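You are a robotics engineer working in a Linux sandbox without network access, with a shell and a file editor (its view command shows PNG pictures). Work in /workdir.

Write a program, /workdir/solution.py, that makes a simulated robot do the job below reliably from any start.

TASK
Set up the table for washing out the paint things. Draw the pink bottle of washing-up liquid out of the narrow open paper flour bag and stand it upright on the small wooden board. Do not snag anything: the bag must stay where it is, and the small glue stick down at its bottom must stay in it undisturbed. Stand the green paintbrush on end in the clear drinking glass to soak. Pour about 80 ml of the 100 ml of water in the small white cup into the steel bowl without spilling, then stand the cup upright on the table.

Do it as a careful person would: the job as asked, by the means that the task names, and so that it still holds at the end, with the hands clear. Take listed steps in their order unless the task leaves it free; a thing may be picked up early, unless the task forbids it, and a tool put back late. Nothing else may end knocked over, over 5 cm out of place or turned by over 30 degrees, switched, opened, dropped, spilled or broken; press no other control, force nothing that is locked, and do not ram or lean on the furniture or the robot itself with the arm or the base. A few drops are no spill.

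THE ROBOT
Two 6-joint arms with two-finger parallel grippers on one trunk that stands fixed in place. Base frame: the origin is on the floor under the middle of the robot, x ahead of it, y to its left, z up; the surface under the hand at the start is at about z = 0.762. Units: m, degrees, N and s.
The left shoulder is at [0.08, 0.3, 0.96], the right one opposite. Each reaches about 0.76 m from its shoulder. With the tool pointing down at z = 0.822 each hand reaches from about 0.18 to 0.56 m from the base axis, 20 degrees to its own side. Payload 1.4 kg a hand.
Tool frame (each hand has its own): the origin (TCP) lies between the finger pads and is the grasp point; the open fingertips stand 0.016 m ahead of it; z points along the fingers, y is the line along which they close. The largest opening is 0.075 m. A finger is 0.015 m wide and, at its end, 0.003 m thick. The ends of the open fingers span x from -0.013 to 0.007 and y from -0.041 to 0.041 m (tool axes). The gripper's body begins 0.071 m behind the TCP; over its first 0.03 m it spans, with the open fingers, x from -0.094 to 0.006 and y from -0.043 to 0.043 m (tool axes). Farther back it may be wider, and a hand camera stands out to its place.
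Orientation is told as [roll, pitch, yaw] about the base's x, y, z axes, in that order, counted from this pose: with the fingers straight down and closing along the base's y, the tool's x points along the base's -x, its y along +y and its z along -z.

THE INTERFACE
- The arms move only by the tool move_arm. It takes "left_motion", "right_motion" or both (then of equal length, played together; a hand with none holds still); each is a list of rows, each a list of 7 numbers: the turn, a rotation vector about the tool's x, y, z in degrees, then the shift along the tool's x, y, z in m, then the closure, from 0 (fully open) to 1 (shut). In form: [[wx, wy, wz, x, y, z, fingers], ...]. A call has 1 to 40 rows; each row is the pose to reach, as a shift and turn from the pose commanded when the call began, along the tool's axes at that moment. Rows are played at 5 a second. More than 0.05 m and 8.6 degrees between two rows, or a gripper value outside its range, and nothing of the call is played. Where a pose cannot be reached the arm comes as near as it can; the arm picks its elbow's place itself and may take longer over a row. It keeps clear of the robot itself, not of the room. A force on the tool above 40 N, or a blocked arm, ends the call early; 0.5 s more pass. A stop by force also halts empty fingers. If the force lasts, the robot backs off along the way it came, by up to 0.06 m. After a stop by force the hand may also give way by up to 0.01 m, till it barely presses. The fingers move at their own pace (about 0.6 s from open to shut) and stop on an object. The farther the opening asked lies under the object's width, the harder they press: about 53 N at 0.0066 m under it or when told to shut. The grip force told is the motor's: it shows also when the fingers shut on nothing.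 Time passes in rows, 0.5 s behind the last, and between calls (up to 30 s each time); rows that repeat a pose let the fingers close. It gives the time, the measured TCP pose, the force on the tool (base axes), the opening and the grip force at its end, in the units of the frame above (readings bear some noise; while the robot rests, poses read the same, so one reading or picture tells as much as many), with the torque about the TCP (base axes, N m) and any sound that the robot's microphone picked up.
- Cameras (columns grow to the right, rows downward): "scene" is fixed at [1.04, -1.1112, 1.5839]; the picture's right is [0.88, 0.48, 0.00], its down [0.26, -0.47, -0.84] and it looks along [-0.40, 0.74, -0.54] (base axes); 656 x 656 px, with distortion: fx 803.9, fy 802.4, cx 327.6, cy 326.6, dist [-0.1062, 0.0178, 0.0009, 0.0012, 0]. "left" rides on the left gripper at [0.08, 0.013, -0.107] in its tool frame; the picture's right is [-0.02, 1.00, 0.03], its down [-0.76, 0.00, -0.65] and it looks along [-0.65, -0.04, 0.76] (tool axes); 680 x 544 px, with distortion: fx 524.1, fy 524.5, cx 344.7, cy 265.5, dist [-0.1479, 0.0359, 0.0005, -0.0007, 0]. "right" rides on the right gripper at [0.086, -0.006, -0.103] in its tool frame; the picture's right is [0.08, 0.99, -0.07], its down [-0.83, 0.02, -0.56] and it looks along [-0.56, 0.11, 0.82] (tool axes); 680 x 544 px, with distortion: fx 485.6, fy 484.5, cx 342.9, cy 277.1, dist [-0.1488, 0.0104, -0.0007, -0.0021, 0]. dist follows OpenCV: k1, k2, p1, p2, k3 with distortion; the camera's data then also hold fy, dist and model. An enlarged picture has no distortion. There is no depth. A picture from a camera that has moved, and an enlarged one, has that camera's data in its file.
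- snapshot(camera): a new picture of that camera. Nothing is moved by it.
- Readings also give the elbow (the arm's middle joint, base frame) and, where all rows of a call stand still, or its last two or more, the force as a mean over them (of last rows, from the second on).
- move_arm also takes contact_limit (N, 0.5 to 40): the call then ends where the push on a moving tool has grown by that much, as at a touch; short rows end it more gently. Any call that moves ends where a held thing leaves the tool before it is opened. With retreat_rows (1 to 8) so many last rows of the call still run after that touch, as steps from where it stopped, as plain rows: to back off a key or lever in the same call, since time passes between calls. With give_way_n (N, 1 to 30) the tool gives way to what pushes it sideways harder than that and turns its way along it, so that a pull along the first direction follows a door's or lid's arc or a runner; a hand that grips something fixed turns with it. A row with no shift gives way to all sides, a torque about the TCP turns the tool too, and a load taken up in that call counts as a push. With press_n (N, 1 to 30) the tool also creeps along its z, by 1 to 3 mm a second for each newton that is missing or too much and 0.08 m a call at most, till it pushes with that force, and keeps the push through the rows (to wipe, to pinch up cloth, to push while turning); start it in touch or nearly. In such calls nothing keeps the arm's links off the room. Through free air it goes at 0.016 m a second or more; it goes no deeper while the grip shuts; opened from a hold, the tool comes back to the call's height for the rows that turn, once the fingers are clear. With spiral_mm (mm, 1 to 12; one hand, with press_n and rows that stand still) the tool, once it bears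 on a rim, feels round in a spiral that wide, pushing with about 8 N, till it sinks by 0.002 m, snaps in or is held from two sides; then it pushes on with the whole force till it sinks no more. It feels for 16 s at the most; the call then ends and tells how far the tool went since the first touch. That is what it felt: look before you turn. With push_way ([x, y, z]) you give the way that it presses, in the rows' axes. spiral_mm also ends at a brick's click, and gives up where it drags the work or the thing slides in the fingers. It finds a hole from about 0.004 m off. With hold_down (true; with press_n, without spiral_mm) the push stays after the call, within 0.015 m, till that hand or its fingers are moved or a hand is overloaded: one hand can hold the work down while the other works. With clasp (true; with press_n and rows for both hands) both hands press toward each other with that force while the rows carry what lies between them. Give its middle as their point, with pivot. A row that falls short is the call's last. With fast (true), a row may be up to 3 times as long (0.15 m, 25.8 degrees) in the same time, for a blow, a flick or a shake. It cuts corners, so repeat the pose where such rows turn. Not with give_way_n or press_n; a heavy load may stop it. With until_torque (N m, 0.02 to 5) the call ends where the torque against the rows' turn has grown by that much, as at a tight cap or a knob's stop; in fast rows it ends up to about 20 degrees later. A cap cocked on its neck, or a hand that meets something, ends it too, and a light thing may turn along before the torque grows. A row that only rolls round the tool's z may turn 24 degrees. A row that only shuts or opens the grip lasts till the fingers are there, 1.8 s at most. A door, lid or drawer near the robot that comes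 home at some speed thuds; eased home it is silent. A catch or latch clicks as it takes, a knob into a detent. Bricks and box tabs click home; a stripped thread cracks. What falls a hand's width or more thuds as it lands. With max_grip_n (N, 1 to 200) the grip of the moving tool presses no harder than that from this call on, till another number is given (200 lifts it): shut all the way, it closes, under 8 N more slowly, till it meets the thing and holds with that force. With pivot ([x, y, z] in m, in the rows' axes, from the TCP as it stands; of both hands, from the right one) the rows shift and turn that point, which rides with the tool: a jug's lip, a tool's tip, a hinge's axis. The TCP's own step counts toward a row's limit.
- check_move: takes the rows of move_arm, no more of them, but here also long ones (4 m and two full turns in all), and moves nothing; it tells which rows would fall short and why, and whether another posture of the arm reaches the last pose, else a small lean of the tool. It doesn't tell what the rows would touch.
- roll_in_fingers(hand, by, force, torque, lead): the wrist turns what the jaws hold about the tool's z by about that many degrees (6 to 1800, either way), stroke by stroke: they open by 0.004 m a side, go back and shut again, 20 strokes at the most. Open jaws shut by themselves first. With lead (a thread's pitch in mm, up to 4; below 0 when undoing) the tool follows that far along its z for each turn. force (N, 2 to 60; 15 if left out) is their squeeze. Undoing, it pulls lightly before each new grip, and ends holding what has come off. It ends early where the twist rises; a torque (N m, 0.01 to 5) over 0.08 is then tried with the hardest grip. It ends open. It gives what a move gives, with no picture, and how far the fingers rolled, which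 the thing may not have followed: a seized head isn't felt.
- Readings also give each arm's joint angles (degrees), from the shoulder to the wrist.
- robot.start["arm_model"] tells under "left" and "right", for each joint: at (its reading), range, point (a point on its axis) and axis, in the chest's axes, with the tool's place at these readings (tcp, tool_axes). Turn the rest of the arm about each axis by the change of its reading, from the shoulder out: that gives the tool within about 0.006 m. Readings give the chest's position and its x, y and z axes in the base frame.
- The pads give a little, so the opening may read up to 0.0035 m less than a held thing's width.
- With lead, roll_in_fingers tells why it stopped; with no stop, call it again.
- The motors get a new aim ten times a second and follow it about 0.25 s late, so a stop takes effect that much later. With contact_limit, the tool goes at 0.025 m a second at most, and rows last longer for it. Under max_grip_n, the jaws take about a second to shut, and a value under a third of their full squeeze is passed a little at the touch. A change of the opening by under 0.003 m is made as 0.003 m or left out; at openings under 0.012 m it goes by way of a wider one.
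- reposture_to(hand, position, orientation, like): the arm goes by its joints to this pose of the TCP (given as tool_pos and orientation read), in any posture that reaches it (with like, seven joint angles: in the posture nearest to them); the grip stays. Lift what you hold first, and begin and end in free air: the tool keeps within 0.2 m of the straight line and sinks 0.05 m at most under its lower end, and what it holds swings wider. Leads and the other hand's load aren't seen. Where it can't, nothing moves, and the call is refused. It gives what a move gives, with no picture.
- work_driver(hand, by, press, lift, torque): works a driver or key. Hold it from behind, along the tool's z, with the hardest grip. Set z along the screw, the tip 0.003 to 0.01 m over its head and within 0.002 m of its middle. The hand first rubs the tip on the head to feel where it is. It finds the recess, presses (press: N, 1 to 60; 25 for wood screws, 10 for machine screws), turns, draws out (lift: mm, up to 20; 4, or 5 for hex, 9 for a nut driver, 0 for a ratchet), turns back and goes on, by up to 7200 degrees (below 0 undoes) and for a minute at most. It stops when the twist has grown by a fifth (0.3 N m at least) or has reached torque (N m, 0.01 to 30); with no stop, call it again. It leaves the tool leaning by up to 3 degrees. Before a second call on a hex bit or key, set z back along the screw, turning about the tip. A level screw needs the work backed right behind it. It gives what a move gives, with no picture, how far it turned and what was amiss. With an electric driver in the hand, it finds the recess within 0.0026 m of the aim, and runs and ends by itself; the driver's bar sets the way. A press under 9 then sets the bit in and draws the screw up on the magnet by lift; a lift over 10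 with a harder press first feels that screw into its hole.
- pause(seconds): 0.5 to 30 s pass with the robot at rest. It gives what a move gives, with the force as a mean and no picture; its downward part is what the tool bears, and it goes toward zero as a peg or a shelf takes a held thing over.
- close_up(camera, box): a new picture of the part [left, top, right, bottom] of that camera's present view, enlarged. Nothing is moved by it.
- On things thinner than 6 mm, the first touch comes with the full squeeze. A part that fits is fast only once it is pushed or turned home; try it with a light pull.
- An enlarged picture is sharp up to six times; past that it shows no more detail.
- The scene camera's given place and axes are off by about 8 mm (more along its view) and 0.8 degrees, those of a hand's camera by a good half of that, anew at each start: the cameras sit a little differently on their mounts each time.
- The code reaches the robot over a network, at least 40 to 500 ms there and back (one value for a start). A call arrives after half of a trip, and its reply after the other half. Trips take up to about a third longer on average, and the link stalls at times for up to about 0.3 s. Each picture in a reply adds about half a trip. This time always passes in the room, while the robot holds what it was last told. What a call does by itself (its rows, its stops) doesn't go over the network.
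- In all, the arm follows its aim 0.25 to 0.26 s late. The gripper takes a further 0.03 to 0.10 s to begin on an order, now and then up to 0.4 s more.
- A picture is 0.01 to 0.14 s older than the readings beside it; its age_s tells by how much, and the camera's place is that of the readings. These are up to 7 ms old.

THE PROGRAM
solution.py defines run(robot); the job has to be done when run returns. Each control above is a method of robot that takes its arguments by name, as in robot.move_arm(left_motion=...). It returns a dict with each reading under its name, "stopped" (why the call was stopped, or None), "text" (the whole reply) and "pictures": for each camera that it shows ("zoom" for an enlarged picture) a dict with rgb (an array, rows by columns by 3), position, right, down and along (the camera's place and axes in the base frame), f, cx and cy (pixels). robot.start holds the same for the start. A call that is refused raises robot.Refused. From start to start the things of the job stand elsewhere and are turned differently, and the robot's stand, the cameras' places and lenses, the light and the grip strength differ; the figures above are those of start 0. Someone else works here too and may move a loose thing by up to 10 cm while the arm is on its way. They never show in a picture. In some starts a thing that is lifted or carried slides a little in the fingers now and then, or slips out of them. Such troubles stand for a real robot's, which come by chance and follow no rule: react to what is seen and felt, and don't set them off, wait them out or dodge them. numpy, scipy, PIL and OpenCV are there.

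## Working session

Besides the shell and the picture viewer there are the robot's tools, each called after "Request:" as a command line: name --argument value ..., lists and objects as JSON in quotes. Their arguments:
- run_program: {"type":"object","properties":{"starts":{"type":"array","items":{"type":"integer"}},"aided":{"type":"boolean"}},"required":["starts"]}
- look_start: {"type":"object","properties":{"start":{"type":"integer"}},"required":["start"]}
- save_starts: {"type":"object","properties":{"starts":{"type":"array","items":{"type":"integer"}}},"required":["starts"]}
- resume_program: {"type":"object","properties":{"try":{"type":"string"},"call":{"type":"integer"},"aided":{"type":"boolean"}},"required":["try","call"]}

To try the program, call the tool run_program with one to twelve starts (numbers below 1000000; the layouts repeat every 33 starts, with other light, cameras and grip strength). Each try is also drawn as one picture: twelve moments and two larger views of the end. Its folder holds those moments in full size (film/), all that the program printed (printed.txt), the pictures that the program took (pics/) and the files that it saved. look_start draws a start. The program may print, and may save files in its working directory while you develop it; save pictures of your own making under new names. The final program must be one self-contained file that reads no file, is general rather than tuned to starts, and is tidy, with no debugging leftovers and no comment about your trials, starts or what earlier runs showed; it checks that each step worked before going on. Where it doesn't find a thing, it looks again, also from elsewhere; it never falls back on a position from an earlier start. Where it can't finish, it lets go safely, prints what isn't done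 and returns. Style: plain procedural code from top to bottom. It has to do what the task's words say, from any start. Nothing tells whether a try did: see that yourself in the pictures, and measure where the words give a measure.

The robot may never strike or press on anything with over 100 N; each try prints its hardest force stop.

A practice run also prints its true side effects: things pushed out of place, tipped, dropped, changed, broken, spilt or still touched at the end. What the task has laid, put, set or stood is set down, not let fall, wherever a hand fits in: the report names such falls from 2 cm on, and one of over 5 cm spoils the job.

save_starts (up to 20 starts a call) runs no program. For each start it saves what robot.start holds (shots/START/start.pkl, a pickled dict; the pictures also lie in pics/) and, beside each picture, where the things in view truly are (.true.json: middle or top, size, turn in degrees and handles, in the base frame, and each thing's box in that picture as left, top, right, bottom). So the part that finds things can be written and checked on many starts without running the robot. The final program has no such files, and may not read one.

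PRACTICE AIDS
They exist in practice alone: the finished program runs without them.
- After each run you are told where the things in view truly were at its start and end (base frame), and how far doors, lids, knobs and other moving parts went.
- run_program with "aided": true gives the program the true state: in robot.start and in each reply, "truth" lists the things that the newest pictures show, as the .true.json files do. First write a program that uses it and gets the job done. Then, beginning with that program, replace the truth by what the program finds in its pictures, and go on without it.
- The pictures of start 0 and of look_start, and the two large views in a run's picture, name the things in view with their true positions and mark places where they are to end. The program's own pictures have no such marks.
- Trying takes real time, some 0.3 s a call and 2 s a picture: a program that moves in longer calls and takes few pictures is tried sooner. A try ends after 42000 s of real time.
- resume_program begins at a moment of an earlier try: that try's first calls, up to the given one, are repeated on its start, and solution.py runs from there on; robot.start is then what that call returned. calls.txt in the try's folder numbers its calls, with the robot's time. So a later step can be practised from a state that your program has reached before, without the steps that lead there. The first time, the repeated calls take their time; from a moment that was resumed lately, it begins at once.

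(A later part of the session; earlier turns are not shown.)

```bash
cd /workdir; ls; ls src; wc -l src/*.py solution.py; ls runs/034_start1993; cat runs/034_start1993/printed.txt; wc -l runs/034_start1993/calls.txt; ls runs/034_start1993/pics | grep png | wc -l
```

```text
__pycache__
build.sh
dev
final.sh
lg
mont.py
old
pics
pv.py
runs
shots
solution.py
src
start0
tab.py
v
a_geom.py
b_vision.py
c_know.py
d_room.py
e_look.py
f_move.py
g_find.py
h_plan.py
i_steps.py
j_job.py
   185 src/a_geom.py
   279 src/b_vision.py
   211 src/c_know.py
   154 src/d_room.py
   154 src/e_look.py
   159 src/f_move.py
   150 src/g_find.py
   275 src/h_plan.py
   303 src/i_steps.py
   212 src/j_job.py
  2049 solution.py
  4131 total
calls.txt
film
film.png
pics
printed.txt
solution.py
About 21 ml are left in the cup.
Done: standing the bottle on the board.
Done: standing the brush in the glass.
Done: pouring the water into the bowl.
334 runs/034_start1993/calls.txt
175
```

```bash
cd /workdir; cut -c1-150 runs/034_start1993/calls.txt | tail -120
```

```text
215 253.5 s move_arm
216 253.7 s snapshot
217 254.1 s close_up
218 254.3 s close_up
219 257.2 s move_arm
220 257.4 s close_up
221 257.7 s close_up
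222 260.8 s move_arm
223 261.0 s close_up
224 261.3 s snapshot
225 261.9 s close_up
226 262.2 s close_up
227 262.5 s close_up
228 265.3 s move_arm
229 281.8 s move_arm
230 281.9 s snapshot
231 284.8 s move_arm
232 284.9 s snapshot
233 286.6 s move_arm
234 287.6 s move_arm
235 288.6 s move_arm
236 289.7 s move_arm
237 289.8 s snapshot
238 291.3 s move_arm
239 291.4 s snapshot
240 292.9 s move_arm
241 293.9 s move_arm
242 295.0 s move_arm
243 295.1 s snapshot
244 296.6 s move_arm
245 297.6 s move_arm
246 298.8 s move_arm
247 299.8 s move_arm
248 299.9 s snapshot
249 304.2 s move_arm
250 305.4 s move_arm
251 306.7 s move_arm
252 308.5 s move_arm
253 314.8 s move_arm
254 321.1 s move_arm
255 322.5 s move_arm
256 325.2 s move_arm
257 326.4 s move_arm
258 326.6 s snapshot
259 327.2 s close_up
260 327.5 s close_up
261 327.8 s close_up
262 331.9 s move_arm
263 339.2 s move_arm
264 339.3 s snapshot
265 342.0 s move_arm
266 342.2 s snapshot
267 344.6 s move_arm
268 344.8 s snapshot
269 346.8 s move_arm
270 347.8 s move_arm
271 348.9 s move_arm
272 349.9 s move_arm
273 350.1 s snapshot
274 352.1 s move_arm
275 352.2 s snapshot
276 353.5 s move_arm
277 355.3 s move_arm
278 356.4 s move_arm
279 358.0 s move_arm
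280 359.5 s move_arm
281 360.5 s move_arm
282 361.6 s move_arm
283 361.7 s snapshot
284 362.1 s close_up
285 362.4 s snapshot
286 363.0 s close_up
287 365.9 s move_arm
288 366.0 s snapshot
289 366.4 s close_up
290 375.2 s move_arm
291 375.4 s snapshot
292 375.7 s snapshot
293 376.1 s close_up
294 377.5 s move_arm
295 381.4 s move_arm
296 381.5 s close_up
297 381.8 s snapshot
298 382.2 s close_up
299 389.0 s move_arm
300 390.1 s move_arm
301 391.1 s move_arm
302 391.3 s close_up
303 391.6 s snapshot
304 397.8 s move_arm
305 398.9 s move_arm
306 399.0 s close_up
307 399.3 s snapshot
308 402.8 s move_arm
309 402.9 s close_up
310 406.2 s move_arm
311 406.4 s close_up
312 406.7 s snapshot
313 407.0 s close_up
314 408.2 s move_arm
315 409.3 s move_arm
316 412.9 s pause
317 419.4 s move_arm
318 420.4 s move_arm
319 420.5 s snapshot
320 420.9 s close_up
321 421.2 s snapshot
322 421.8 s close_up
323 428.1 s move_arm
324 429.8 s move_arm
325 430.9 s move_arm
326 432.9 s move_arm
327 434.3 s move_arm
328 435.6 s move_arm
329 438.4 s move_arm
330 438.6 s close_up
331 442.6 s move_arm
332 442.7 s close_up
333 445.9 s move_arm
334 448.8 s move_arm
```

View /workdir/runs/034_start1993/film.png

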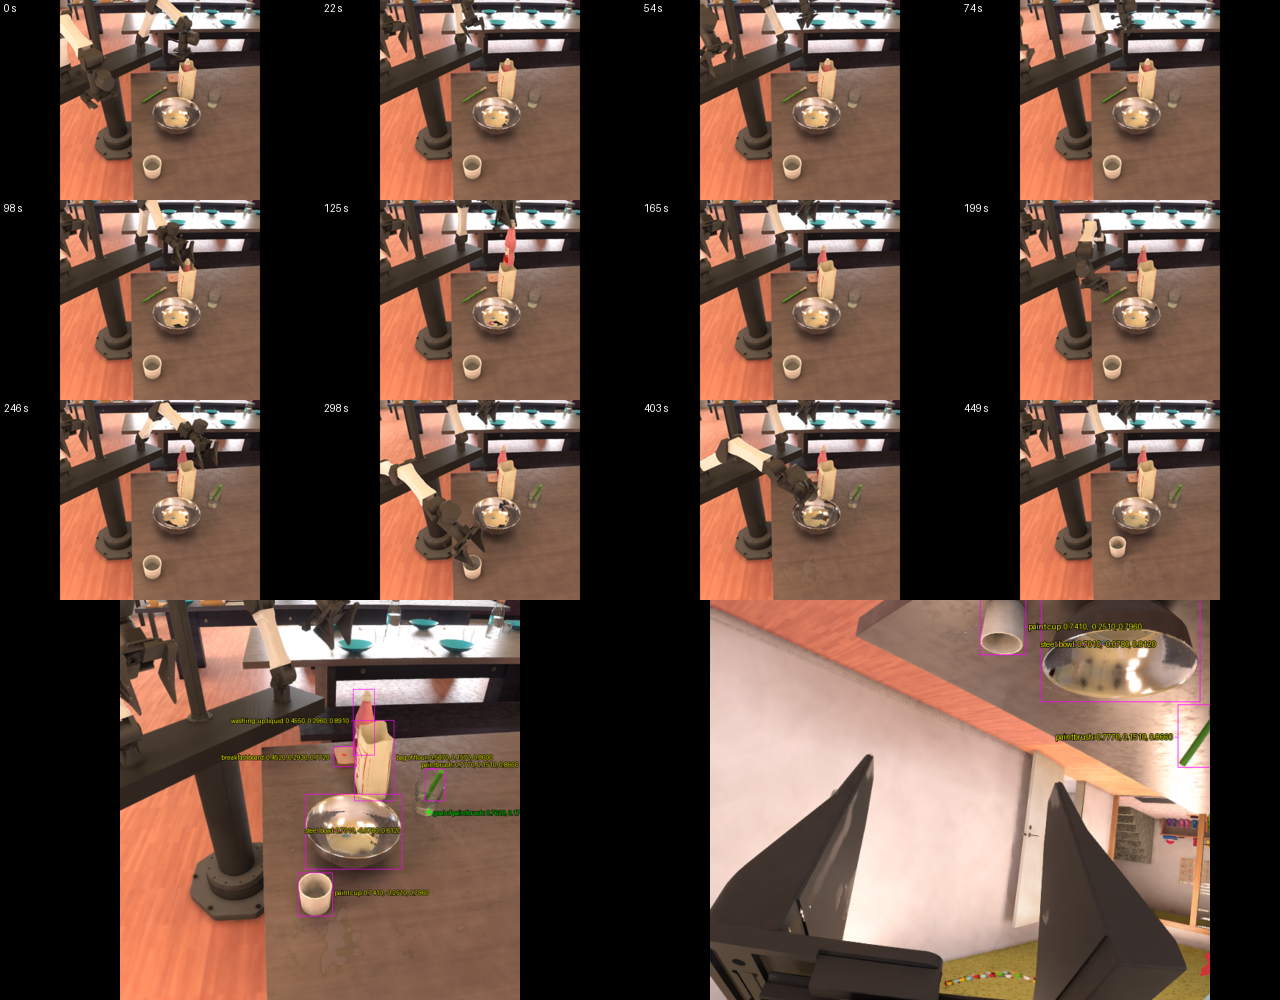

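```bash
cd /workdir; ls runs/034_start1993/pics | grep png | tail -62 | tr '\n' ' '; cat pv.py; cat src/h_plan.py
```

```text
208_left.png 212_left.png 219_left.png 226_left.png 227_zoom.png 228_scene.png 229_zoom.png 231_zoom.png 232_left.png 233_zoom.png 244_zoom.png 246_left.png 247_zoom.png 248_zoom.png 250_zoom.png 251_zoom.png 254_zoom.png 255_scene.png 256_zoom.png 257_zoom.png 258_zoom.png 262_right.png 264_right.png 269_right.png 271_right.png 275_right.png 281_right.png 292_scene.png 293_zoom.png 294_zoom.png 295_zoom.png 298_right.png 300_right.png 303_right.png 308_right.png 310_right.png 318_right.png 319_zoom.png 320_scene.png 321_zoom.png 323_right.png 324_zoom.png 326_right.png 327_right.png 328_zoom.png 331_zoom.png 333_right.png 334_zoom.png 338_zoom.png 339_right.png 342_zoom.png 343_right.png 346_zoom.png 348_zoom.png 349_right.png 350_zoom.png 356_right.png 357_zoom.png 358_scene.png 359_zoom.png 367_zoom.png 369_zoom.png import sys,pickle,cv2,glob,numpy as np
from mont import mont
# pv.py COLS W run:idx,idx  (prefix f = fit overlays of that picture)
ims=[]
for a in sys.argv[3:]:
    r,ix=a.split(':');r=r.split('_');L=pickle.load(open(f'/workdir/runs/{int(r[0]):03d}_start{r[1]}/log.pkl','rb'))
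    for i in ix.split(','):
        new=[f['im'] for f in L['fits'] if f['i']==int(i[1:])] if i[0]=='f' else [L['pics'][int(i)]['pic']['rgb']]
        for e in new:
            im=cv2.imdecode(e,1);im=np.ascontiguousarray(im if i[0]=='f' else im[...,::-1]);im=cv2.resize(im,None,fx=int(sys.argv[2])/im.shape[1],fy=int(sys.argv[2])/im.shape[1],interpolation=cv2.INTER_AREA)
            cv2.putText(im,r[1]+':'+i,(3,14),0,.45,(255,255,0));ims.append(im)
mont(ims,'/workdir/v/m.jpg',int(sys.argv[1]),int(sys.argv[2]),False)


# ---------------------------------------------------------------- choosing how to do things

# A way to do something follows from a row of numbers between 0 and 1, its knobs; the best row is bred from random ones.
# A way is made of legs: the tool poses that an arm passes, what it carries there and what it is meant to come close to.
GOES_TO = {"bottle": "board", "brush": "glass", "cup": "bowl"}
GRIP_WIDTH = {"bottle": 2 * COLLAR_RADIUS, "brush": 2 * BRUSH_RADIUS, "cup": 0.065}
OPENING = {"bottle": WIDEST_GAP, "brush": 0.04, "cup": WIDEST_GAP}
FULL_TILT = 69 * DEG
AWKWARD, SHAKY, UNFIT = 12.0, 25.0, 50.0

# Points that the water may pass, in the axes of the cup's lip, for several tilts and speeds.
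STREAM = np.array([xyz(speed * np.sqrt(fall / 4.9), 0, -fall) @ turn(1, tilt * DEG) for tilt in (28, 45, 70)
                   for speed in (0.0, 0.25) for fall in (0.005, 0.015, 0.03, 0.05, 0.08, 0.11)])


def between(knobs, low, high):
    return low + (high - low) * next(knobs)


def lack(have, enough, least):
    """The cost of having less room than is enough; it soon passes UNFIT for less than the least."""
    share = np.maximum(enough - have, 0) / (enough - least)
    return 1.5 * share + 5 * UNFIT * np.maximum(share - 1, 0)


def leg(arm, tools, near=(), load=None, gap=WIDEST_GAP):
    return {"arm": arm, "tools": np.stack(tools, 1), "near": near, "load": load, "gap": GRIP_WIDTH[load[0]] if load else gap}


def backed_off(tools, by):
    return shifted(tools, -by * tools[..., :3, 2] + 0.2 * by * UP)


def facing(arm, knobs, frames, held):
    """The poses of a held thing, turned about the vertical so that the hand points more or less away from its shoulder."""
    wanted = heading(frames[..., :3, 3] - arm["shoulder"]) + between(knobs, -130, 130) * DEG
    return pose(turn(2, wanted - heading((frames @ inverse(held))[..., :3, 2])) @ frames[..., :3, :3], frames[..., :3, 3])


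def distance_to(w, arm, name):
    """How far a thing is from an arm's shoulder, seen from above."""
    return length((thing_pose(w, name)[:3, 3] - arm["shoulder"])[:2])


def in_bag(w):
    """Whether the bottle stands in the bag."""
    return "bag" in w["things"] and length((thing_pose(w, "bag") - thing_pose(w, "bottle"))[:2, 3]) < 0.045


def swivelled(held, angle):
    """A bottle's pose in the tool after the hand has pitched up: past what the pads' friction bears, it swings down."""
    return pose(turn(1, np.maximum(angle - 7.5 * DEG, 0))) @ held


def taking_legs(w, arm, knobs, name, frames):
    """Ways to take a resting thing: their legs, their costs, and the thing's poses in the tool."""
    at = frames[..., :3, 3]
    aside = between(knobs, -100, 100) * DEG
    azimuth = heading(at - arm["shoulder"]) + aside
    rise, swivel = (0.022 if name == "cup" else 0.04) * UP, 0.0
    if name == "bottle":
        pitch = between(knobs, -3, 40) * DEG
        grip = pose(pointing(azimuth, pitch), at + COLLAR_HEIGHT * UP)
        cost = 2 * abs(aside) + abs(pitch - 15 * DEG)
        if in_bag(w):
            swivel, strain = np.maximum(between(knobs, -15, 30), 0) * DEG, np.maximum(between(knobs, -0.5, 1), 0)[:, None]
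            inward = unit((thing_pose(w, "bag")[:3, 3] - at) * [1, 1, 0])
            rise = (2 * BAG_HALF[2] + 0.02 - 0.014 * strain) * UP + (0.006 + 0.014 * strain) * inward
            rise += 0.004 * strain * unit(arm["shoulder"] - at)
            cost += 6 * swivel + strain[:, 0]
    elif name == "cup":
        pitch, height = between(knobs, 22, 70) * DEG, between(knobs, 0.02, 0.054)
        short = np.maximum(between(knobs, -0.006, 0.011), 0)
        grip = pose(turn(2, azimuth), at) @ pose(pointing(0, pitch), xyz(-short, 0, height))
        cost = 0.3 * abs(aside) + abs(pitch - 45 * DEG) + 150 * abs(height - 0.021) + (short / 0.007) ** 2
        cost += SHAKY * np.clip(np.maximum(height - 0.042, short - 0.007) / 0.003, 0, 1)
    else:
        tilt, roll, along = between(knobs, -35, 35) * DEG, between(knobs, -25, 25) * DEG, between(knobs, -0.075, -0.03)
        axes = turn(0, roll) @ turn(2, np.pi * (aside > 0)) @ turn(1, tilt) @ turn(0, np.pi)
        tips = carried(pose(axes), [[x, y, 0.016] for x in (0.006, -0.01) for y in (-0.008, 0.008)])[..., 2].min(1)
        grip = frames @ pose(axes, xyz(along, 0, -BRUSH_RADIUS - tips))
        cost = abs(tilt) + 4 * abs(roll) + 15 * abs(along + 0.045)
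    lifted = shifted(grip, rise) @ pose(turn(1, -swivel))
    held = swivelled(inverse(grip) @ frames, swivel)
    gap = 0.016 if name == "brush" else WIDEST_GAP
    return [leg(arm, [backed_off(grip, 0.075), grip], [name], gap=gap), leg(arm, [lifted], [name], (name, held))], cost, held


def sliding_legs(w, arm, knobs, name):
    """Ways to pinch the wall of a cup or bowl that is all but out of reach, at the rim, and slide it nearer."""
    frame, side = thing_pose(w, name), np.sign(between(knobs, -1, 1))
    away = turn(2, heading(frame[:3, 3] - arm["shoulder"]))
    if name == "cup":
        short, dip, pitch = between(knobs, 0.004, 0.032), between(knobs, 0.006, 0.011), between(knobs, 15, 45) * DEG
        at = xyz(-short, side * (0.0325 - 0.2 * short), CUP_HEIGHT + 0.005 + 0.016 * np.sin(pitch) - dip)
        grip = pose(away @ turn(2, between(knobs, -30, 30) * DEG), frame[:3, 3]) @ pose(pointing(0, pitch), at)
        pull = xyz(between(knobs, -0.1, -0.02), between(knobs, -0.06, 0.06), 0)
        cost, radius = 400 * (short - dip) + 30 * pull[:, 0] + 10 * abs(pull[:, 1]) + 7, CUP_TOP
    else:
        lean, slant, veer = between(knobs, 15, 42) * DEG, between(knobs, -45, 45) * DEG, between(knobs, -50, 50) * DEG
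        axes = turn(1, lean) @ turn(0, slant) @ turn(2, side * np.pi / 2) @ turn(0, np.pi)
        grip = pose(away @ turn(2, between(knobs, 110, 250) * DEG), frame[:3, 3]) @ pose(axes, [BOWL_TOP - 0.003, 0, BOWL_HEIGHT])
        pull = -0.04 * turn(2, veer)[..., 0]
        cost, radius = 10 * (lean - 15 * DEG) + abs(slant) + 3 * abs(veer), BOWL_TOP
    there = shifted(grip, pull @ away.T)
    legs = [leg(arm, [backed_off(shifted(grip, 0.035 * UP), 0.02), grip], [name]),
            leg(arm, [(grip + there) / 2, there], [name]),
            leg(arm, [there, backed_off(shifted(there, 0.02 * UP), 0.05)], [name])]
    free = np.min([elbow_room(w, frame[:3, 3] + share * pull @ away.T, name) for share in (0.5, 1)], 0) - radius
    return legs, cost + lack(free, 0.03, 0.005)


def setting_legs(arm, name, held, frames, near=()):
    """The legs to set a held thing down at these poses."""
    down = frames @ inverse(held)
    return [leg(arm, [shifted(down, 0.04 * UP), down], [name, *near], (name, held)),
            leg(arm, [down, backed_off(down, 0.07)], [name], gap=OPENING[name])]


def board_legs(w, arm, knobs, held):
    off = xyz(between(knobs, -0.01, 0.01), between(knobs, -0.035, 0.035), 2 * BOARD_HALF[2])
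    frames = facing(arm, knobs, thing_pose(w, "board") @ pose(at=off), held)
    return setting_legs(arm, "bottle", held, frames, ["board"]), 20 * length(off[:, :2] * [2, 1])


def glass_legs(w, arm, knobs, held):
    """The brush goes straight down into the glass, bristles first, and is then leaned toward the rim, away from the hand."""
    tip = thing_pose(w, "glass")[:3, 3] + GLASS_FLOOR * UP
    upright = facing(arm, knobs, pose(turn(1, np.pi / 2), tip), held)[:, :3, :3]
    from_tip = pose(at=[-BRUSH_HALF, 0, 0]) @ inverse(held)
    down = pose(upright, tip + 0.004 * UP) @ from_tip
    lean, aside = between(knobs, 3, 14) * DEG, between(knobs, -np.pi, np.pi)
    toward = heading(down[:, :3, 2]) + aside
    leaning = pose(turn(2, toward) @ turn(1, lean) @ turn(2, -toward) @ upright, tip) @ from_tip
    legs = [leg(arm, [shifted(down, 0.11 * UP)], ["brush"], ("brush", held)),
            leg(arm, [down, leaning], ["brush"], gap=GRIP_WIDTH["brush"]),
            leg(arm, [leaning, backed_off(leaning, 0.09)], ["brush"])]
    return legs, 4 * (14 * DEG - lean) + 0.2 * abs(aside)


def pouring_legs(w, arm, knobs, held):
    """Ways to pour onto the bowl's flat bottom, where the water splashes least.

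    The cup comes in where the hand's camera sees it over the bowl's rim, and turns about a lip that keeps the hand dry.
    """
    bowl = thing_pose(w, "bowl")[:3, 3]
    away = turn(2, heading(bowl - arm["shoulder"]))
    aside = between(knobs, -85, 85) * DEG
    off = xyz(between(knobs, -0.085, 0.05), between(knobs, -0.05, 0.05), between(knobs, 0.06, 0.17))
    drop, back = between(knobs, -0.04, 0.08), np.maximum(between(knobs, -0.05, 0.1), 0)
    lip = held @ pose(turn(2, heading(inverse(held)[..., :3, 2]) + aside)) @ pose(at=[CUP_TOP, 0, CUP_HEIGHT])
    level = facing(arm, knobs, pose(at=bowl + off @ away.T), lip)
    tools = [shifted(level, xyz(-back * (share == 0), 0, (1 - share) * drop) @ away.T)
             @ pose(turn(1, share * FULL_TILT)) @ inverse(lip) for share in np.linspace(0, 1, 5)]
    rise = np.maximum(bowl[2] + BOWL_HEIGHT + 0.02 - (tools[0] @ arm["seat"])[:, 2, 3], 0.01)
    dry = gripper_distance(carried(lip, STREAM), GRIP_WIDTH["cup"]).min(-1)
    farthest = length((carried(level, [[0, 0, 0], [0.025, 0, 0]]) - bowl)[..., :2]).max(1)
    cost = (farthest / 0.04) ** 2 + 8 * lack(BOWL_TOP - farthest, 0.057, 0.024) + 16 * off[:, 2] + 8 * abs(drop) + 5 * back
    legs = [leg(arm, part, ["cup"], ("cup", held)) for part in ([shifted(tools[0], xyz(0, 0, rise))], tools)]
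    return legs, cost + 2 * lack(dry - 0.02 * abs(aside) * (dry < 0.005), 0.016, 0.008)


def using_legs(w, arm, knobs, name, held):
    return {"bottle": board_legs, "brush": glass_legs, "cup": pouring_legs}[name](w, arm, knobs, held)


def free_places(w, knobs, name, near):
    """Resting poses between a point and the other things, where there is sure to be table, and what each costs."""
    corners = np.array([thing_pose(w, other)[:3, 3] for other in w["things"] if other != name])
    shares = np.stack([next(knobs) ** 6 + 1e-9 for _ in corners], 1)
    places = near + next(knobs)[:, None] * (shares @ corners / shares.sum(1, keepdims=True) - near)
    places[:, 2] = table_height(w) + resting_height(w, name, places)
    cost = 3 * length((places - near)[:, :2]) + 30 * np.maximum(0.065 - elbow_room(w, places, name), 0)
    return pose(turn(2, between(knobs, -np.pi, np.pi)), places), cost


def rated(w, legs, cost, to_beat):
    """Add to each way's cost for cramped postures, long moves and little room. It is over UNFIT where a way won't do."""
    postures = [joints_for(part["arm"], part["tools"]) for part in legs]
    whole = np.concatenate(postures, 1)
    moves = abs(np.diff(whole, axis=1)).max(2).sum(1) + abs(whole[:, 0] - legs[0]["arm"]["goal"]).max(1)
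    rooms = np.concatenate([room_at(part["arm"], part["tools"]) for part in legs], 1)
    cost = cost + 0.2 * moves + 0.3 * abs(whole[..., 4] - np.pi / 2).max(1) ** 2
    cost += 3 * np.maximum(12 * DEG - rooms, 0).sum(1) + lack(rooms.min(1), 12 * DEG, 3 * DEG)
    some = np.argsort(np.maximum(cost, to_beat), kind="stable")[:len(cost) // 6]
    total = np.full(len(cost), np.inf)
    total[some] = cost[some]
    for part, q in zip(legs, postures):
        load = part["load"] and (part["load"][0], np.broadcast_to(part["load"][1], (len(q), 4, 4))[some, None])
        q = np.linspace(q[some, 0], q[some, 1], 3, axis=1) if q.shape[1] == 2 else q[some]
        total[some] += lack(clearance(w, part["arm"], q, part["near"], load, part["gap"]).min(1), 0.02, 0.005)
    return total


def breed(w, make):
    """Breed a cheap way. make(knobs) gives the legs and costs of as many ways as there are rows of knobs."""
    dice, size = w["dice"], (600, 32)
    rows, parents, costs = dice.random((5000, 32)), np.zeros((0, 32)), np.zeros(0)
    for generation in range(40):
        parents, costs = np.vstack([parents, rows]), np.r_[costs, rated(w, *make(iter(rows.T)), costs.max(initial=0))]
        best = np.argsort(costs)[:max(200 // (generation + 1), 25)]
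        parents, costs = parents[best], costs[best]
        if costs[-1] < 1.03 * costs[0]:
            break
        mother, father, stranger = dice.choice(parents, (3, size[0]))
        changes = dice.normal(size=size) * (dice.random(size) < 0.25) * 0.3 * 0.02 ** dice.random((size[0], 1))
        rows = np.clip(mother + changes + dice.random((size[0], 1)) ** 2 * (father - stranger), 0, 1)
    legs = make(iter(parents[:1].T))[0]
    w["legs"] = [dict(part, arm=part["arm"]["name"]) for part in legs]  #DBG
    return {"arm": legs[0]["arm"], "cost": costs[0], "tools": [part["tools"][0] for part in legs]}


def best_way(w, make):
    """The best of several breeds, where the first only just does or only just fails."""
    ways = [breed(w, make)]
    for good_enough in (5, 6, 8, 12, 20, 30):
        if good_enough < min(way["cost"] for way in ways) < 4 * UNFIT:
            ways.append(breed(w, make))
    return min(ways, key=lambda way: way["cost"])


def plan_taking(w, name):
    """The best way to take a thing and use it; or, where there is no safe one, to move it first to where there is."""
    def direct(arm, knobs, frames):
        legs, cost, held = taking_legs(w, arm, knobs, name, frames)
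        more, more_cost = using_legs(w, arm, knobs, name, held)
        return legs + more, cost + more_cost

    def relayed(first, second, knobs):
        legs, cost, held = taking_legs(w, first, knobs, name, here)
        there, place_cost = free_places(w, knobs, name, here[:3, 3])
        more, more_cost = direct(second, knobs, there)
        there = there if name == "brush" else facing(first, knobs, there, held)
        return legs + setting_legs(first, name, held, there) + more, cost + place_cost + 2 * more_cost

    here = thing_pose(w, name)
    arms = [arm for arm in free_arms(w, here[:3, 3]) if distance_to(w, arm, name) < 0.8 + BOWL_TOP * (name == "bowl")]
    users = [arm for arm in w["arms"].values() if name in GOES_TO and distance_to(w, arm, GOES_TO[name]) < 0.82]
    plans = [dict(best_way(w, lambda knobs: direct(first, knobs, here)), kind="direct")
             for first in arms for second in users if first is second]
    if name in ("cup", "bowl") and all(plan["cost"] > AWKWARD for plan in plans):
        plans += [dict(best_way(w, lambda knobs: sliding_legs(w, arm, knobs, name)), kind="slide")
                  for arm in arms if distance_to(w, arm, name) > 0.62]
    if all(plan["cost"] > (SHAKY if name == "cup" else UNFIT) for plan in plans):
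        plans += [dict(best_way(w, lambda knobs: relayed(first, second, knobs)), kind="relay")
                  for first in arms for second in users]
    if all(plan["cost"] > UNFIT for plan in plans):
        raise RuntimeError(f"no way was found to take and use the {name}")
    return min(plans, key=lambda plan: plan["cost"])


def plan_using(w, arm):
    """The best way to use what a hand holds, as it now sits in the fingers."""
    plan = best_way(w, lambda knobs: using_legs(w, arm, knobs, *load_of(w, arm)))
    if plan["cost"] > UNFIT:
        raise RuntimeError(f"the {load_of(w, arm)[0]} can't be brought to its place in this grip")
    return plan["tools"]


def plan_setting(w, arm, near):
    """The best way to set what a hand holds on the table near a point. A cup may touch down with its far edge first."""
    def make(knobs):
        frames, cost = free_places(w, knobs, name, near)
        frames = frames if name == "brush" else facing(arm, knobs, frames, held)
        lean = np.maximum(between(knobs, -10, 14), 0) * DEG * (name == "cup")
        edge = pose(turn(2, heading(inverse(held)[:3, 2]))) @ pose(at=[CUP_FOOT, 0, 0])
        return setting_legs(arm, name, held, frames @ edge @ pose(turn(1, lean)) @ inverse(edge)), 5 * cost + 25 * lean

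    name, held = load_of(w, arm)
    plan = best_way(w, make)
    if plan["cost"] > 3 * UNFIT:
        raise RuntimeError(f"there is no place to set the {name} down")
    return plan["tools"]
```

```bash
cd /workdir; cat src/i_steps.py
```

```text
# ---------------------------------------------------------------- taking and setting down

WEIGHT = {"bottle": 4.6, "brush": 0.15, "cup": 1.95}
BALANCE_HEIGHT = {"bottle": 0.09, "brush": 0.0, "cup": 0.027}


def moved_with(w, tools, name, before):
    """Tool poses that were planned for a thing at an earlier pose, made to fit its present one."""
    now = thing_pose(w, name)
    return now @ inverse(before) @ tools if name == "brush" else shifted(tools, (now - before)[:3, 3])


def has_moved(w, name, before):
    change = difference(before, thing_pose(w, name))
    return length(change[:3]) > 0.015 or (name in ("brush", "board") and abs(change[5]) > 8 * DEG)


def look_closely(w, arm, name, like):
    """Measure a thing with the camera of the hand that is to work there; of the brush, also see which way round it lies."""
    aimed = aim_camera(w, arm, name, middle_of(w, name), like, 0.22 + SHAPES[name][2])
    if not (aimed and name in sight_all(w, arm["name"])):
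        locate(w, name, arm)
    if name == "brush":
        frame = bristles_first(w, take_picture(w, arm["name"]), thing_pose(w, name), 25.0)
        if has_moved(w, name, frame):
            log("  FLIPPED")  #DBG
            note_standing(w, name, frame, STANDING * [0.15, 0.15, 1, 1, 1, 0.3])


def reach_for(w, name):
    """Bring an open hand around a thing, looking again at each stage. Gives the plan for it."""
    goals = [GOES_TO[name]] if name in GOES_TO else []
    for _ in range(5):
        review(w)
        for needed in goals + ["bag"] * (name == "bottle") + [name]:
            locate(w, needed)
        for arm in w["arms"].values():
            park(w, arm)
        plan, before = plan_taking(w, name), thing_pose(w, name)
        arm, (ready, grip) = plan["arm"], plan["tools"][0]
        doubt_stretch(w, arm)
        log("plan", name, arm["name"], plan["cost"], plan["kind"], joints_for(arm, grip) / DEG)  #DBG
        for seen in goals * (plan["kind"] == "direct") + [name]:
            look_closely(w, arm, seen, (PARKED + joints_for(arm, ready)) / 2)
        if has_moved(w, name, before):
            log("  MOVED", name, 1000 * difference(before, thing_pose(w, name))[:3])  #DBG
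            continue
        travel(w, arm, joints_for(arm, moved_with(w, ready, name, before)))
        stretched = joints_for(arm, grip)[2] < 55 * DEG
        for short in ((0.47, 0.24, 0.1, 0.0, None) if stretched else (0.47, 0.0, None)):
            locate(w, name, arm)
            if has_moved(w, name, before):
                log("  MOVED", name, short, 1000 * difference(before, thing_pose(w, name))[:3])  #DBG
                go_straight(w, arm, ready, 0.4)
                set_fingers(w, arm, WIDEST_GAP)
                break
            if short is None:
                return dict(plan, tools=[moved_with(w, tools, name, before) for tools in plan["tools"]])
            if short == 0 and name == "brush":
                set_fingers(w, arm, OPENING[name])
            stage = nudged(grip, (short + 0.16 * (name == "brush")) * difference(grip, ready))
            go_straight(w, arm, moved_with(w, stage, name, before), 0.4)
            settle(w, arm, 0.001)
    raise RuntimeError(f"the {name} doesn't stay in its place")


def between_the_pads(name, held):
    """A thing's pose in the tool after the pads have centred it and lined it up."""
    axis = held[:3, 0 if name == "brush" else 2]
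    held = pose(from_vector(np.cross(axis, unit(axis * [1, 0, 1])))) @ held
    return shifted(held, [0, -held[1, 3], 0])


def sink_round_collar(w, arm, grip):
    """Lower half-shut fingers into the bag's mouth, so that a bottle that slides stays between them. Gives the shift."""
    sink = -np.clip(0.004 - 0.03 * grip[2, 2], 0.003, 0.01) * UP
    set_fingers(w, arm, GRIP_WIDTH["bottle"] + 0.016)
    go_straight(w, arm, shifted(grip, sink), 0.2)
    settle(w, arm)
    return sink


def close_on(w, arm, name, grip):
    """Shut the fingers on a thing, gently and then firmly, and take up its weight."""
    go_straight(w, arm, shifted(grip, -0.003 * (name == "brush") * UP), 0.2)
    log_state(w, arm, name, "at grip")  #DBG
    set_fingers(w, arm, 0.0, 25)
    set_fingers(w, arm, 0.0)
    if abs(arm["gap"] - GRIP_WIDTH[name]) > 0.007:
        raise RuntimeError(f"the fingers missed the {name}")
    held = between_the_pads(name, inverse(tool_of(arm)) @ thing_pose(w, name))
    note_held(w, arm, name, held, [0.003, 0.0007, 0.003, DEG, 3 * DEG, DEG])
    arm["hook"], arm["gripped_at"] = carried(held, [BALANCE_HEIGHT[name] * UP])[0], inverse(held)[2, 3]
    go_straight(w, arm, shifted(grip, 0.003 * UP), weight=WEIGHT[name])


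def bear_load(w, arm):
    """Judge the load's weight by how far the arm hangs under its goal, and make up for it."""
    blur = friction(arm, arm["q"], arm["weight"])
    yields = levers(arm, arm["q"], arm["hook"]) / STIFFNESS / blur
    extra = yields @ ((arm["q"] - arm["goal"]) / blur) / (yields @ yields + 1)
    log("  extra weight", extra)  #DBG
    follow(w, arm, arm["goal"], weight=arm["weight"] + np.clip(extra, -1, 1))
    settle(w, arm, 0.002)


def draw_out(w, arm, grip, lifted):
    """Draw the bottle up in short stages, easing toward the bag's middle once it is past the glue stick."""
    held, change = load_of(w, arm)[1], difference(grip, lifted)
    for share in np.linspace(0.2, 1, 5):
        late = max(share - 0.4, 0) / 0.6
        hanging = swivelled(held, late * length(change[3:]))
        arm["hook"] = carried(hanging, [BALANCE_HEIGHT["bottle"] * UP])[0]
        go_straight(w, arm, nudged(grip, change * [late, late, share, late, late, late]), 0.25)
        log_state(w, arm, "bottle", "draw")  #DBG
        settle(w, arm, 0.003, 1)
        if arm["read"][2] < 58 * DEG:
            note_held(w, arm, "bottle", hanging, [0.002, 0.0007, 0.002, DEG, DEG, DEG])
            look_at(w, "scene", "bottle")
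    note_held(w, arm, "bottle", hanging, [0.003, 0.0007, 0.003, DEG, DEG, DEG])


def lift(w, arm, name, grip, lifted):
    go_straight(w, arm, shifted(grip, 0.015 * UP), 0.2)
    if name != "brush":
        bear_load(w, arm)
    if name == "bottle":
        draw_out(w, arm, grip, lifted)
    else:
        go_straight(w, arm, lifted, 0.3)
        log_state(w, arm, name, "lifted")  #DBG


def is_holding(arm, name):
    return arm["closure"] == 1 and arm["gap"] > 0.5 * GRIP_WIDTH[name]


def check_grip(w, arm):
    """Measure anew how the thing sits in the fingers. Where it doesn't show as before, look for it farther down."""
    def shows_at(guess, cameras):
        note_held(w, arm, name, guess, [0.006, 0.0007, 0.006, 0.5 * DEG, (1 if name == "bottle" else 8) * DEG, 0.5 * DEG])
        return "there" in [look_at(w, camera, name) for camera in cameras]

    name, held = load_of(w, arm)
    if not is_holding(arm, name):
        raise RuntimeError(f"the {name} has slipped out of the fingers")
    every = [arm["name"], "scene", other_arm(w, arm)["name"]]
    lower = [shifted(held, slid * unit(tool_of(arm)[2, :3] * [-1, 0, -1])) for slid in (0.018, 0.033) if name != "bottle"]
    if not shows_at(held, every) and not any(shows_at(guess, every[:1]) for guess in lower):
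        note_held(w, arm, name, held, [0.001] * 3 + [DEG] * 3)
    for _ in range(2):
        if length(w["x"][w["things"][name]["slot"][:3]]) > 0.005:
            shows_at(load_of(w, arm)[1], every)
    arm["hook"] = carried(load_of(w, arm)[1], [BALANCE_HEIGHT[name] * UP])[0]
    log_state(w, arm, name, "grip change %s" % (difference(np.eye(4), load_of(w, arm)[1] @ inverse(held)) / np.repeat([1e-3, DEG], 3))[[0, 2, 4]])  #DBG


def require_safe_grip(w, arm, longest_slide=0.015):
    """Check the grip. A full cup that has slid far down may fall, so it has to be set down and taken anew."""
    check_grip(w, arm)
    name, held = load_of(w, arm)
    if name == "cup" and inverse(held)[2, 3] > arm["gripped_at"] + longest_slide:
        raise RuntimeError("the cup has slid down in the fingers")


def put(w, arm, down, away):
    """Hand the load's weight over to what is just under it, open the fingers and draw the hand back."""
    name = load_of(w, arm)[0]
    go_straight(w, arm, shifted(down, -0.002 * UP), 0.1)
    follow(w, arm, arm["goal"], weight=0.0)
    log_state(w, arm, name, "down")  #DBG
    note_standing(w, name, thing_pose(w, name), STANDING * [0.15, 0.15, 1, 1, 1, 0.3])
    set_fingers(w, arm, OPENING[name])
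    settle(w, arm, 0.003, 1)
    go_straight(w, arm, away, 0.4)
    if OPENING[name] < WIDEST_GAP:
        set_fingers(w, arm, WIDEST_GAP)


def set_down(w, arm, tools):
    (above, down), (_, away) = tools
    travel(w, arm, joints_for(arm, above), 0.5)
    go_straight(w, arm, shifted(down, 0.012 * UP), 0.3)
    settle(w, arm, 0.002)
    put(w, arm, down, away)


def slide_nearer(w, name, plan):
    """Close gently on the wall of the cup or bowl, draw it over the table and let it go."""
    arm, ((_, grip), _, (there, away)) = plan["arm"], plan["tools"]
    for lower in (0.0, 0.003, 0.006):
        if lower:
            set_fingers(w, arm, 0.06)
            go_straight(w, arm, shifted(grip, -lower * UP), 0.2)
            settle(w, arm)
        held = inverse(tool_of(arm)) @ thing_pose(w, name)
        log_state(w, arm, name, "at wall")  #DBG
        for gap in (0.024, 0.018, 0.012, 0.0):
            set_fingers(w, arm, gap, 15 if name == "cup" else 8)
        if arm["gap"] > 0.001:
            break
    else:
        raise RuntimeError(f"the fingers missed the {name}'s wall")
    log_state(w, arm, name, "pinched")  #DBG
    go_straight(w, arm, shifted(there, -lower * UP), 0.12)
    note_standing(w, name, tool_of(arm) @ held, STANDING * [0.25, 0.25, 1, 1, 1, 1])
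    log_state(w, arm, name, "slid")  #DBG
    set_fingers(w, arm, 0.05)
    go_straight(w, arm, away, 0.3)
    set_fingers(w, arm, WIDEST_GAP)


def take(w, name):
    """Get a thing into a hand that can use it, by way of another place on the table if need be."""
    for _ in range(5):
        plan = reach_for(w, name)
        if plan["kind"] == "slide":
            slide_nearer(w, name, plan)
            continue
        arm, before, (_, grip), lifted, *further = plan["arm"], thing_pose(w, name), *plan["tools"]
        sink = sink_round_collar(w, arm, grip) if name == "bottle" else 0.0
        close_on(w, arm, name, shifted(grip, sink))
        lift(w, arm, name, shifted(grip, sink), shifted(lifted[0], sink))
        require_safe_grip(w, arm)
        if plan["kind"] == "direct":
            return arm
        slide = inverse(grip) @ before @ inverse(load_of(w, arm)[1])
        set_down(w, arm, [tools @ slide for tools in further[:2]])
    raise RuntimeError(f"the {name} could not be taken in a grip that will do")


def carry_low(w, arm, toward):
    """Carry the cup straight toward a point, just over the table, for as long as the way is clear there."""
    here, at = tool_at(arm, arm["goal"]), thing_pose(w, "cup")[:3, 3]
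    swing = heading(toward - arm["shoulder"]) - heading(at - arm["shoulder"])
    line = nudged(here, np.linspace(0.04, 1, 25)[:, None] * np.r_[(toward - at)[:2], 0, 0, 0, swing])
    clear = (clearance(w, arm, joints_for(arm, line), load=load_of(w, arm)) > 0.024) & (room_at(arm, line) > 8 * DEG)
    if clear[:3].all():
        go_straight(w, arm, line[np.cumprod(clear).sum() - 1], 0.3)
        log("  low", np.cumprod(clear).sum(), 1000 * (tool_of(arm) - here)[:3, 3])  #DBG
        settle(w, arm, 0.003, 1)
        require_safe_grip(w, arm)


def bring(w, name):
    """Take a thing and carry it over its goal, making sure of both there. Gives the arm and the tool poses that follow."""
    arm, goal = take(w, name), GOES_TO[name]
    way_back = arm["goal"]
    park(w, other_arm(w, arm))
    for first in (True, False, False, False):
        review(w)
        if first and name == "cup":
            carry_low(w, arm, middle_of(w, goal))
        tools, before, held = plan_using(w, arm), thing_pose(w, goal), load_of(w, arm)[1]
        travel(w, arm, joints_for(arm, tools[0][0]), 0.8 if name == "brush" else 0.5)
        settle(w, arm, 0.003)
        locate(w, goal, arm, way_back)
        require_safe_grip(w, arm, 0.035)
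        arrived = length((tool_of(arm) - tools[0][0])[:3, 3]) < 0.04 and not has_moved(w, goal, before)
        slide = held @ inverse(load_of(w, arm)[1])
        tools = [moved_with(w, part, goal, before) @ slide for part in tools]
        slid = length(difference(np.eye(4), slide) * [1, 1, 1, 0.1, 0.1, 0.1]) > 0.008
        if arrived and not slid and room_at(arm, np.concatenate(tools)).min() > 0:
            return arm, tools
        log("  AGAIN", arrived, slid, goal, 1000 * difference(before, thing_pose(w, goal))[:3])  #DBG
    raise RuntimeError(f"the {name} could not be brought over the {goal}")


def set_down_nearby(w, arm):
    """Set the load down close to where it is. A cup that is just over the table isn't lifted again for that."""
    check_grip(w, arm)
    name, held = load_of(w, arm)
    frame = thing_pose(w, name)
    down = pose(turn(2, heading(frame[:3, 0])), xyz(frame[0, 3], frame[1, 3], table_height(w))) @ inverse(held)
    tools = np.array([down, backed_off(down, 0.07)])
    clear = room_at(arm, tools).min() > 0 and clearance(w, arm, joints_for(arm, tools), [name], gap=WIDEST_GAP).min() > 0.005
    if name == "cup" and frame[2, 3] < table_height(w) + 0.035 and clear:
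        put(w, arm, *tools)
    else:
        set_down(w, arm, plan_setting(w, arm, frame[:3, 3]))


def recover(w, arm):
    """After trouble: back off, set down what is still held, let go and withdraw."""
    load = load_of(w, arm)
    if load and not is_holding(arm, load[0]):
        del w["things"][load[0]]
        load, arm["came_from"] = None, None
        follow(w, arm, arm["goal"], weight=0.0)
    if arm["came_from"] is not None:
        behind = arm["came_from"][:length(arm["came_from"] - arm["q"]).argmin() + 1][::-1]
        follow(w, arm, behind[length((tool_at(arm, behind) - tool_of(arm))[:, :3, 3]) < 0.06], 0.4)
    if load:
        set_down_nearby(w, arm)
    elif arm["closure"] > 0 or clearance(w, arm, arm["q"]) < 0.015:
        set_fingers(w, arm, arm["gap"] + 0.015)
        go_straight(w, arm, backed_off(tool_of(arm), 0.07), 0.4)
        set_fingers(w, arm, WIDEST_GAP)
    park(w, arm)
    if arm.pop("was_stopped", False):
        arm["order"], arm["goal"] = orders_for(arm, arm["q"], arm["way"], 0.0), arm["q"]
```

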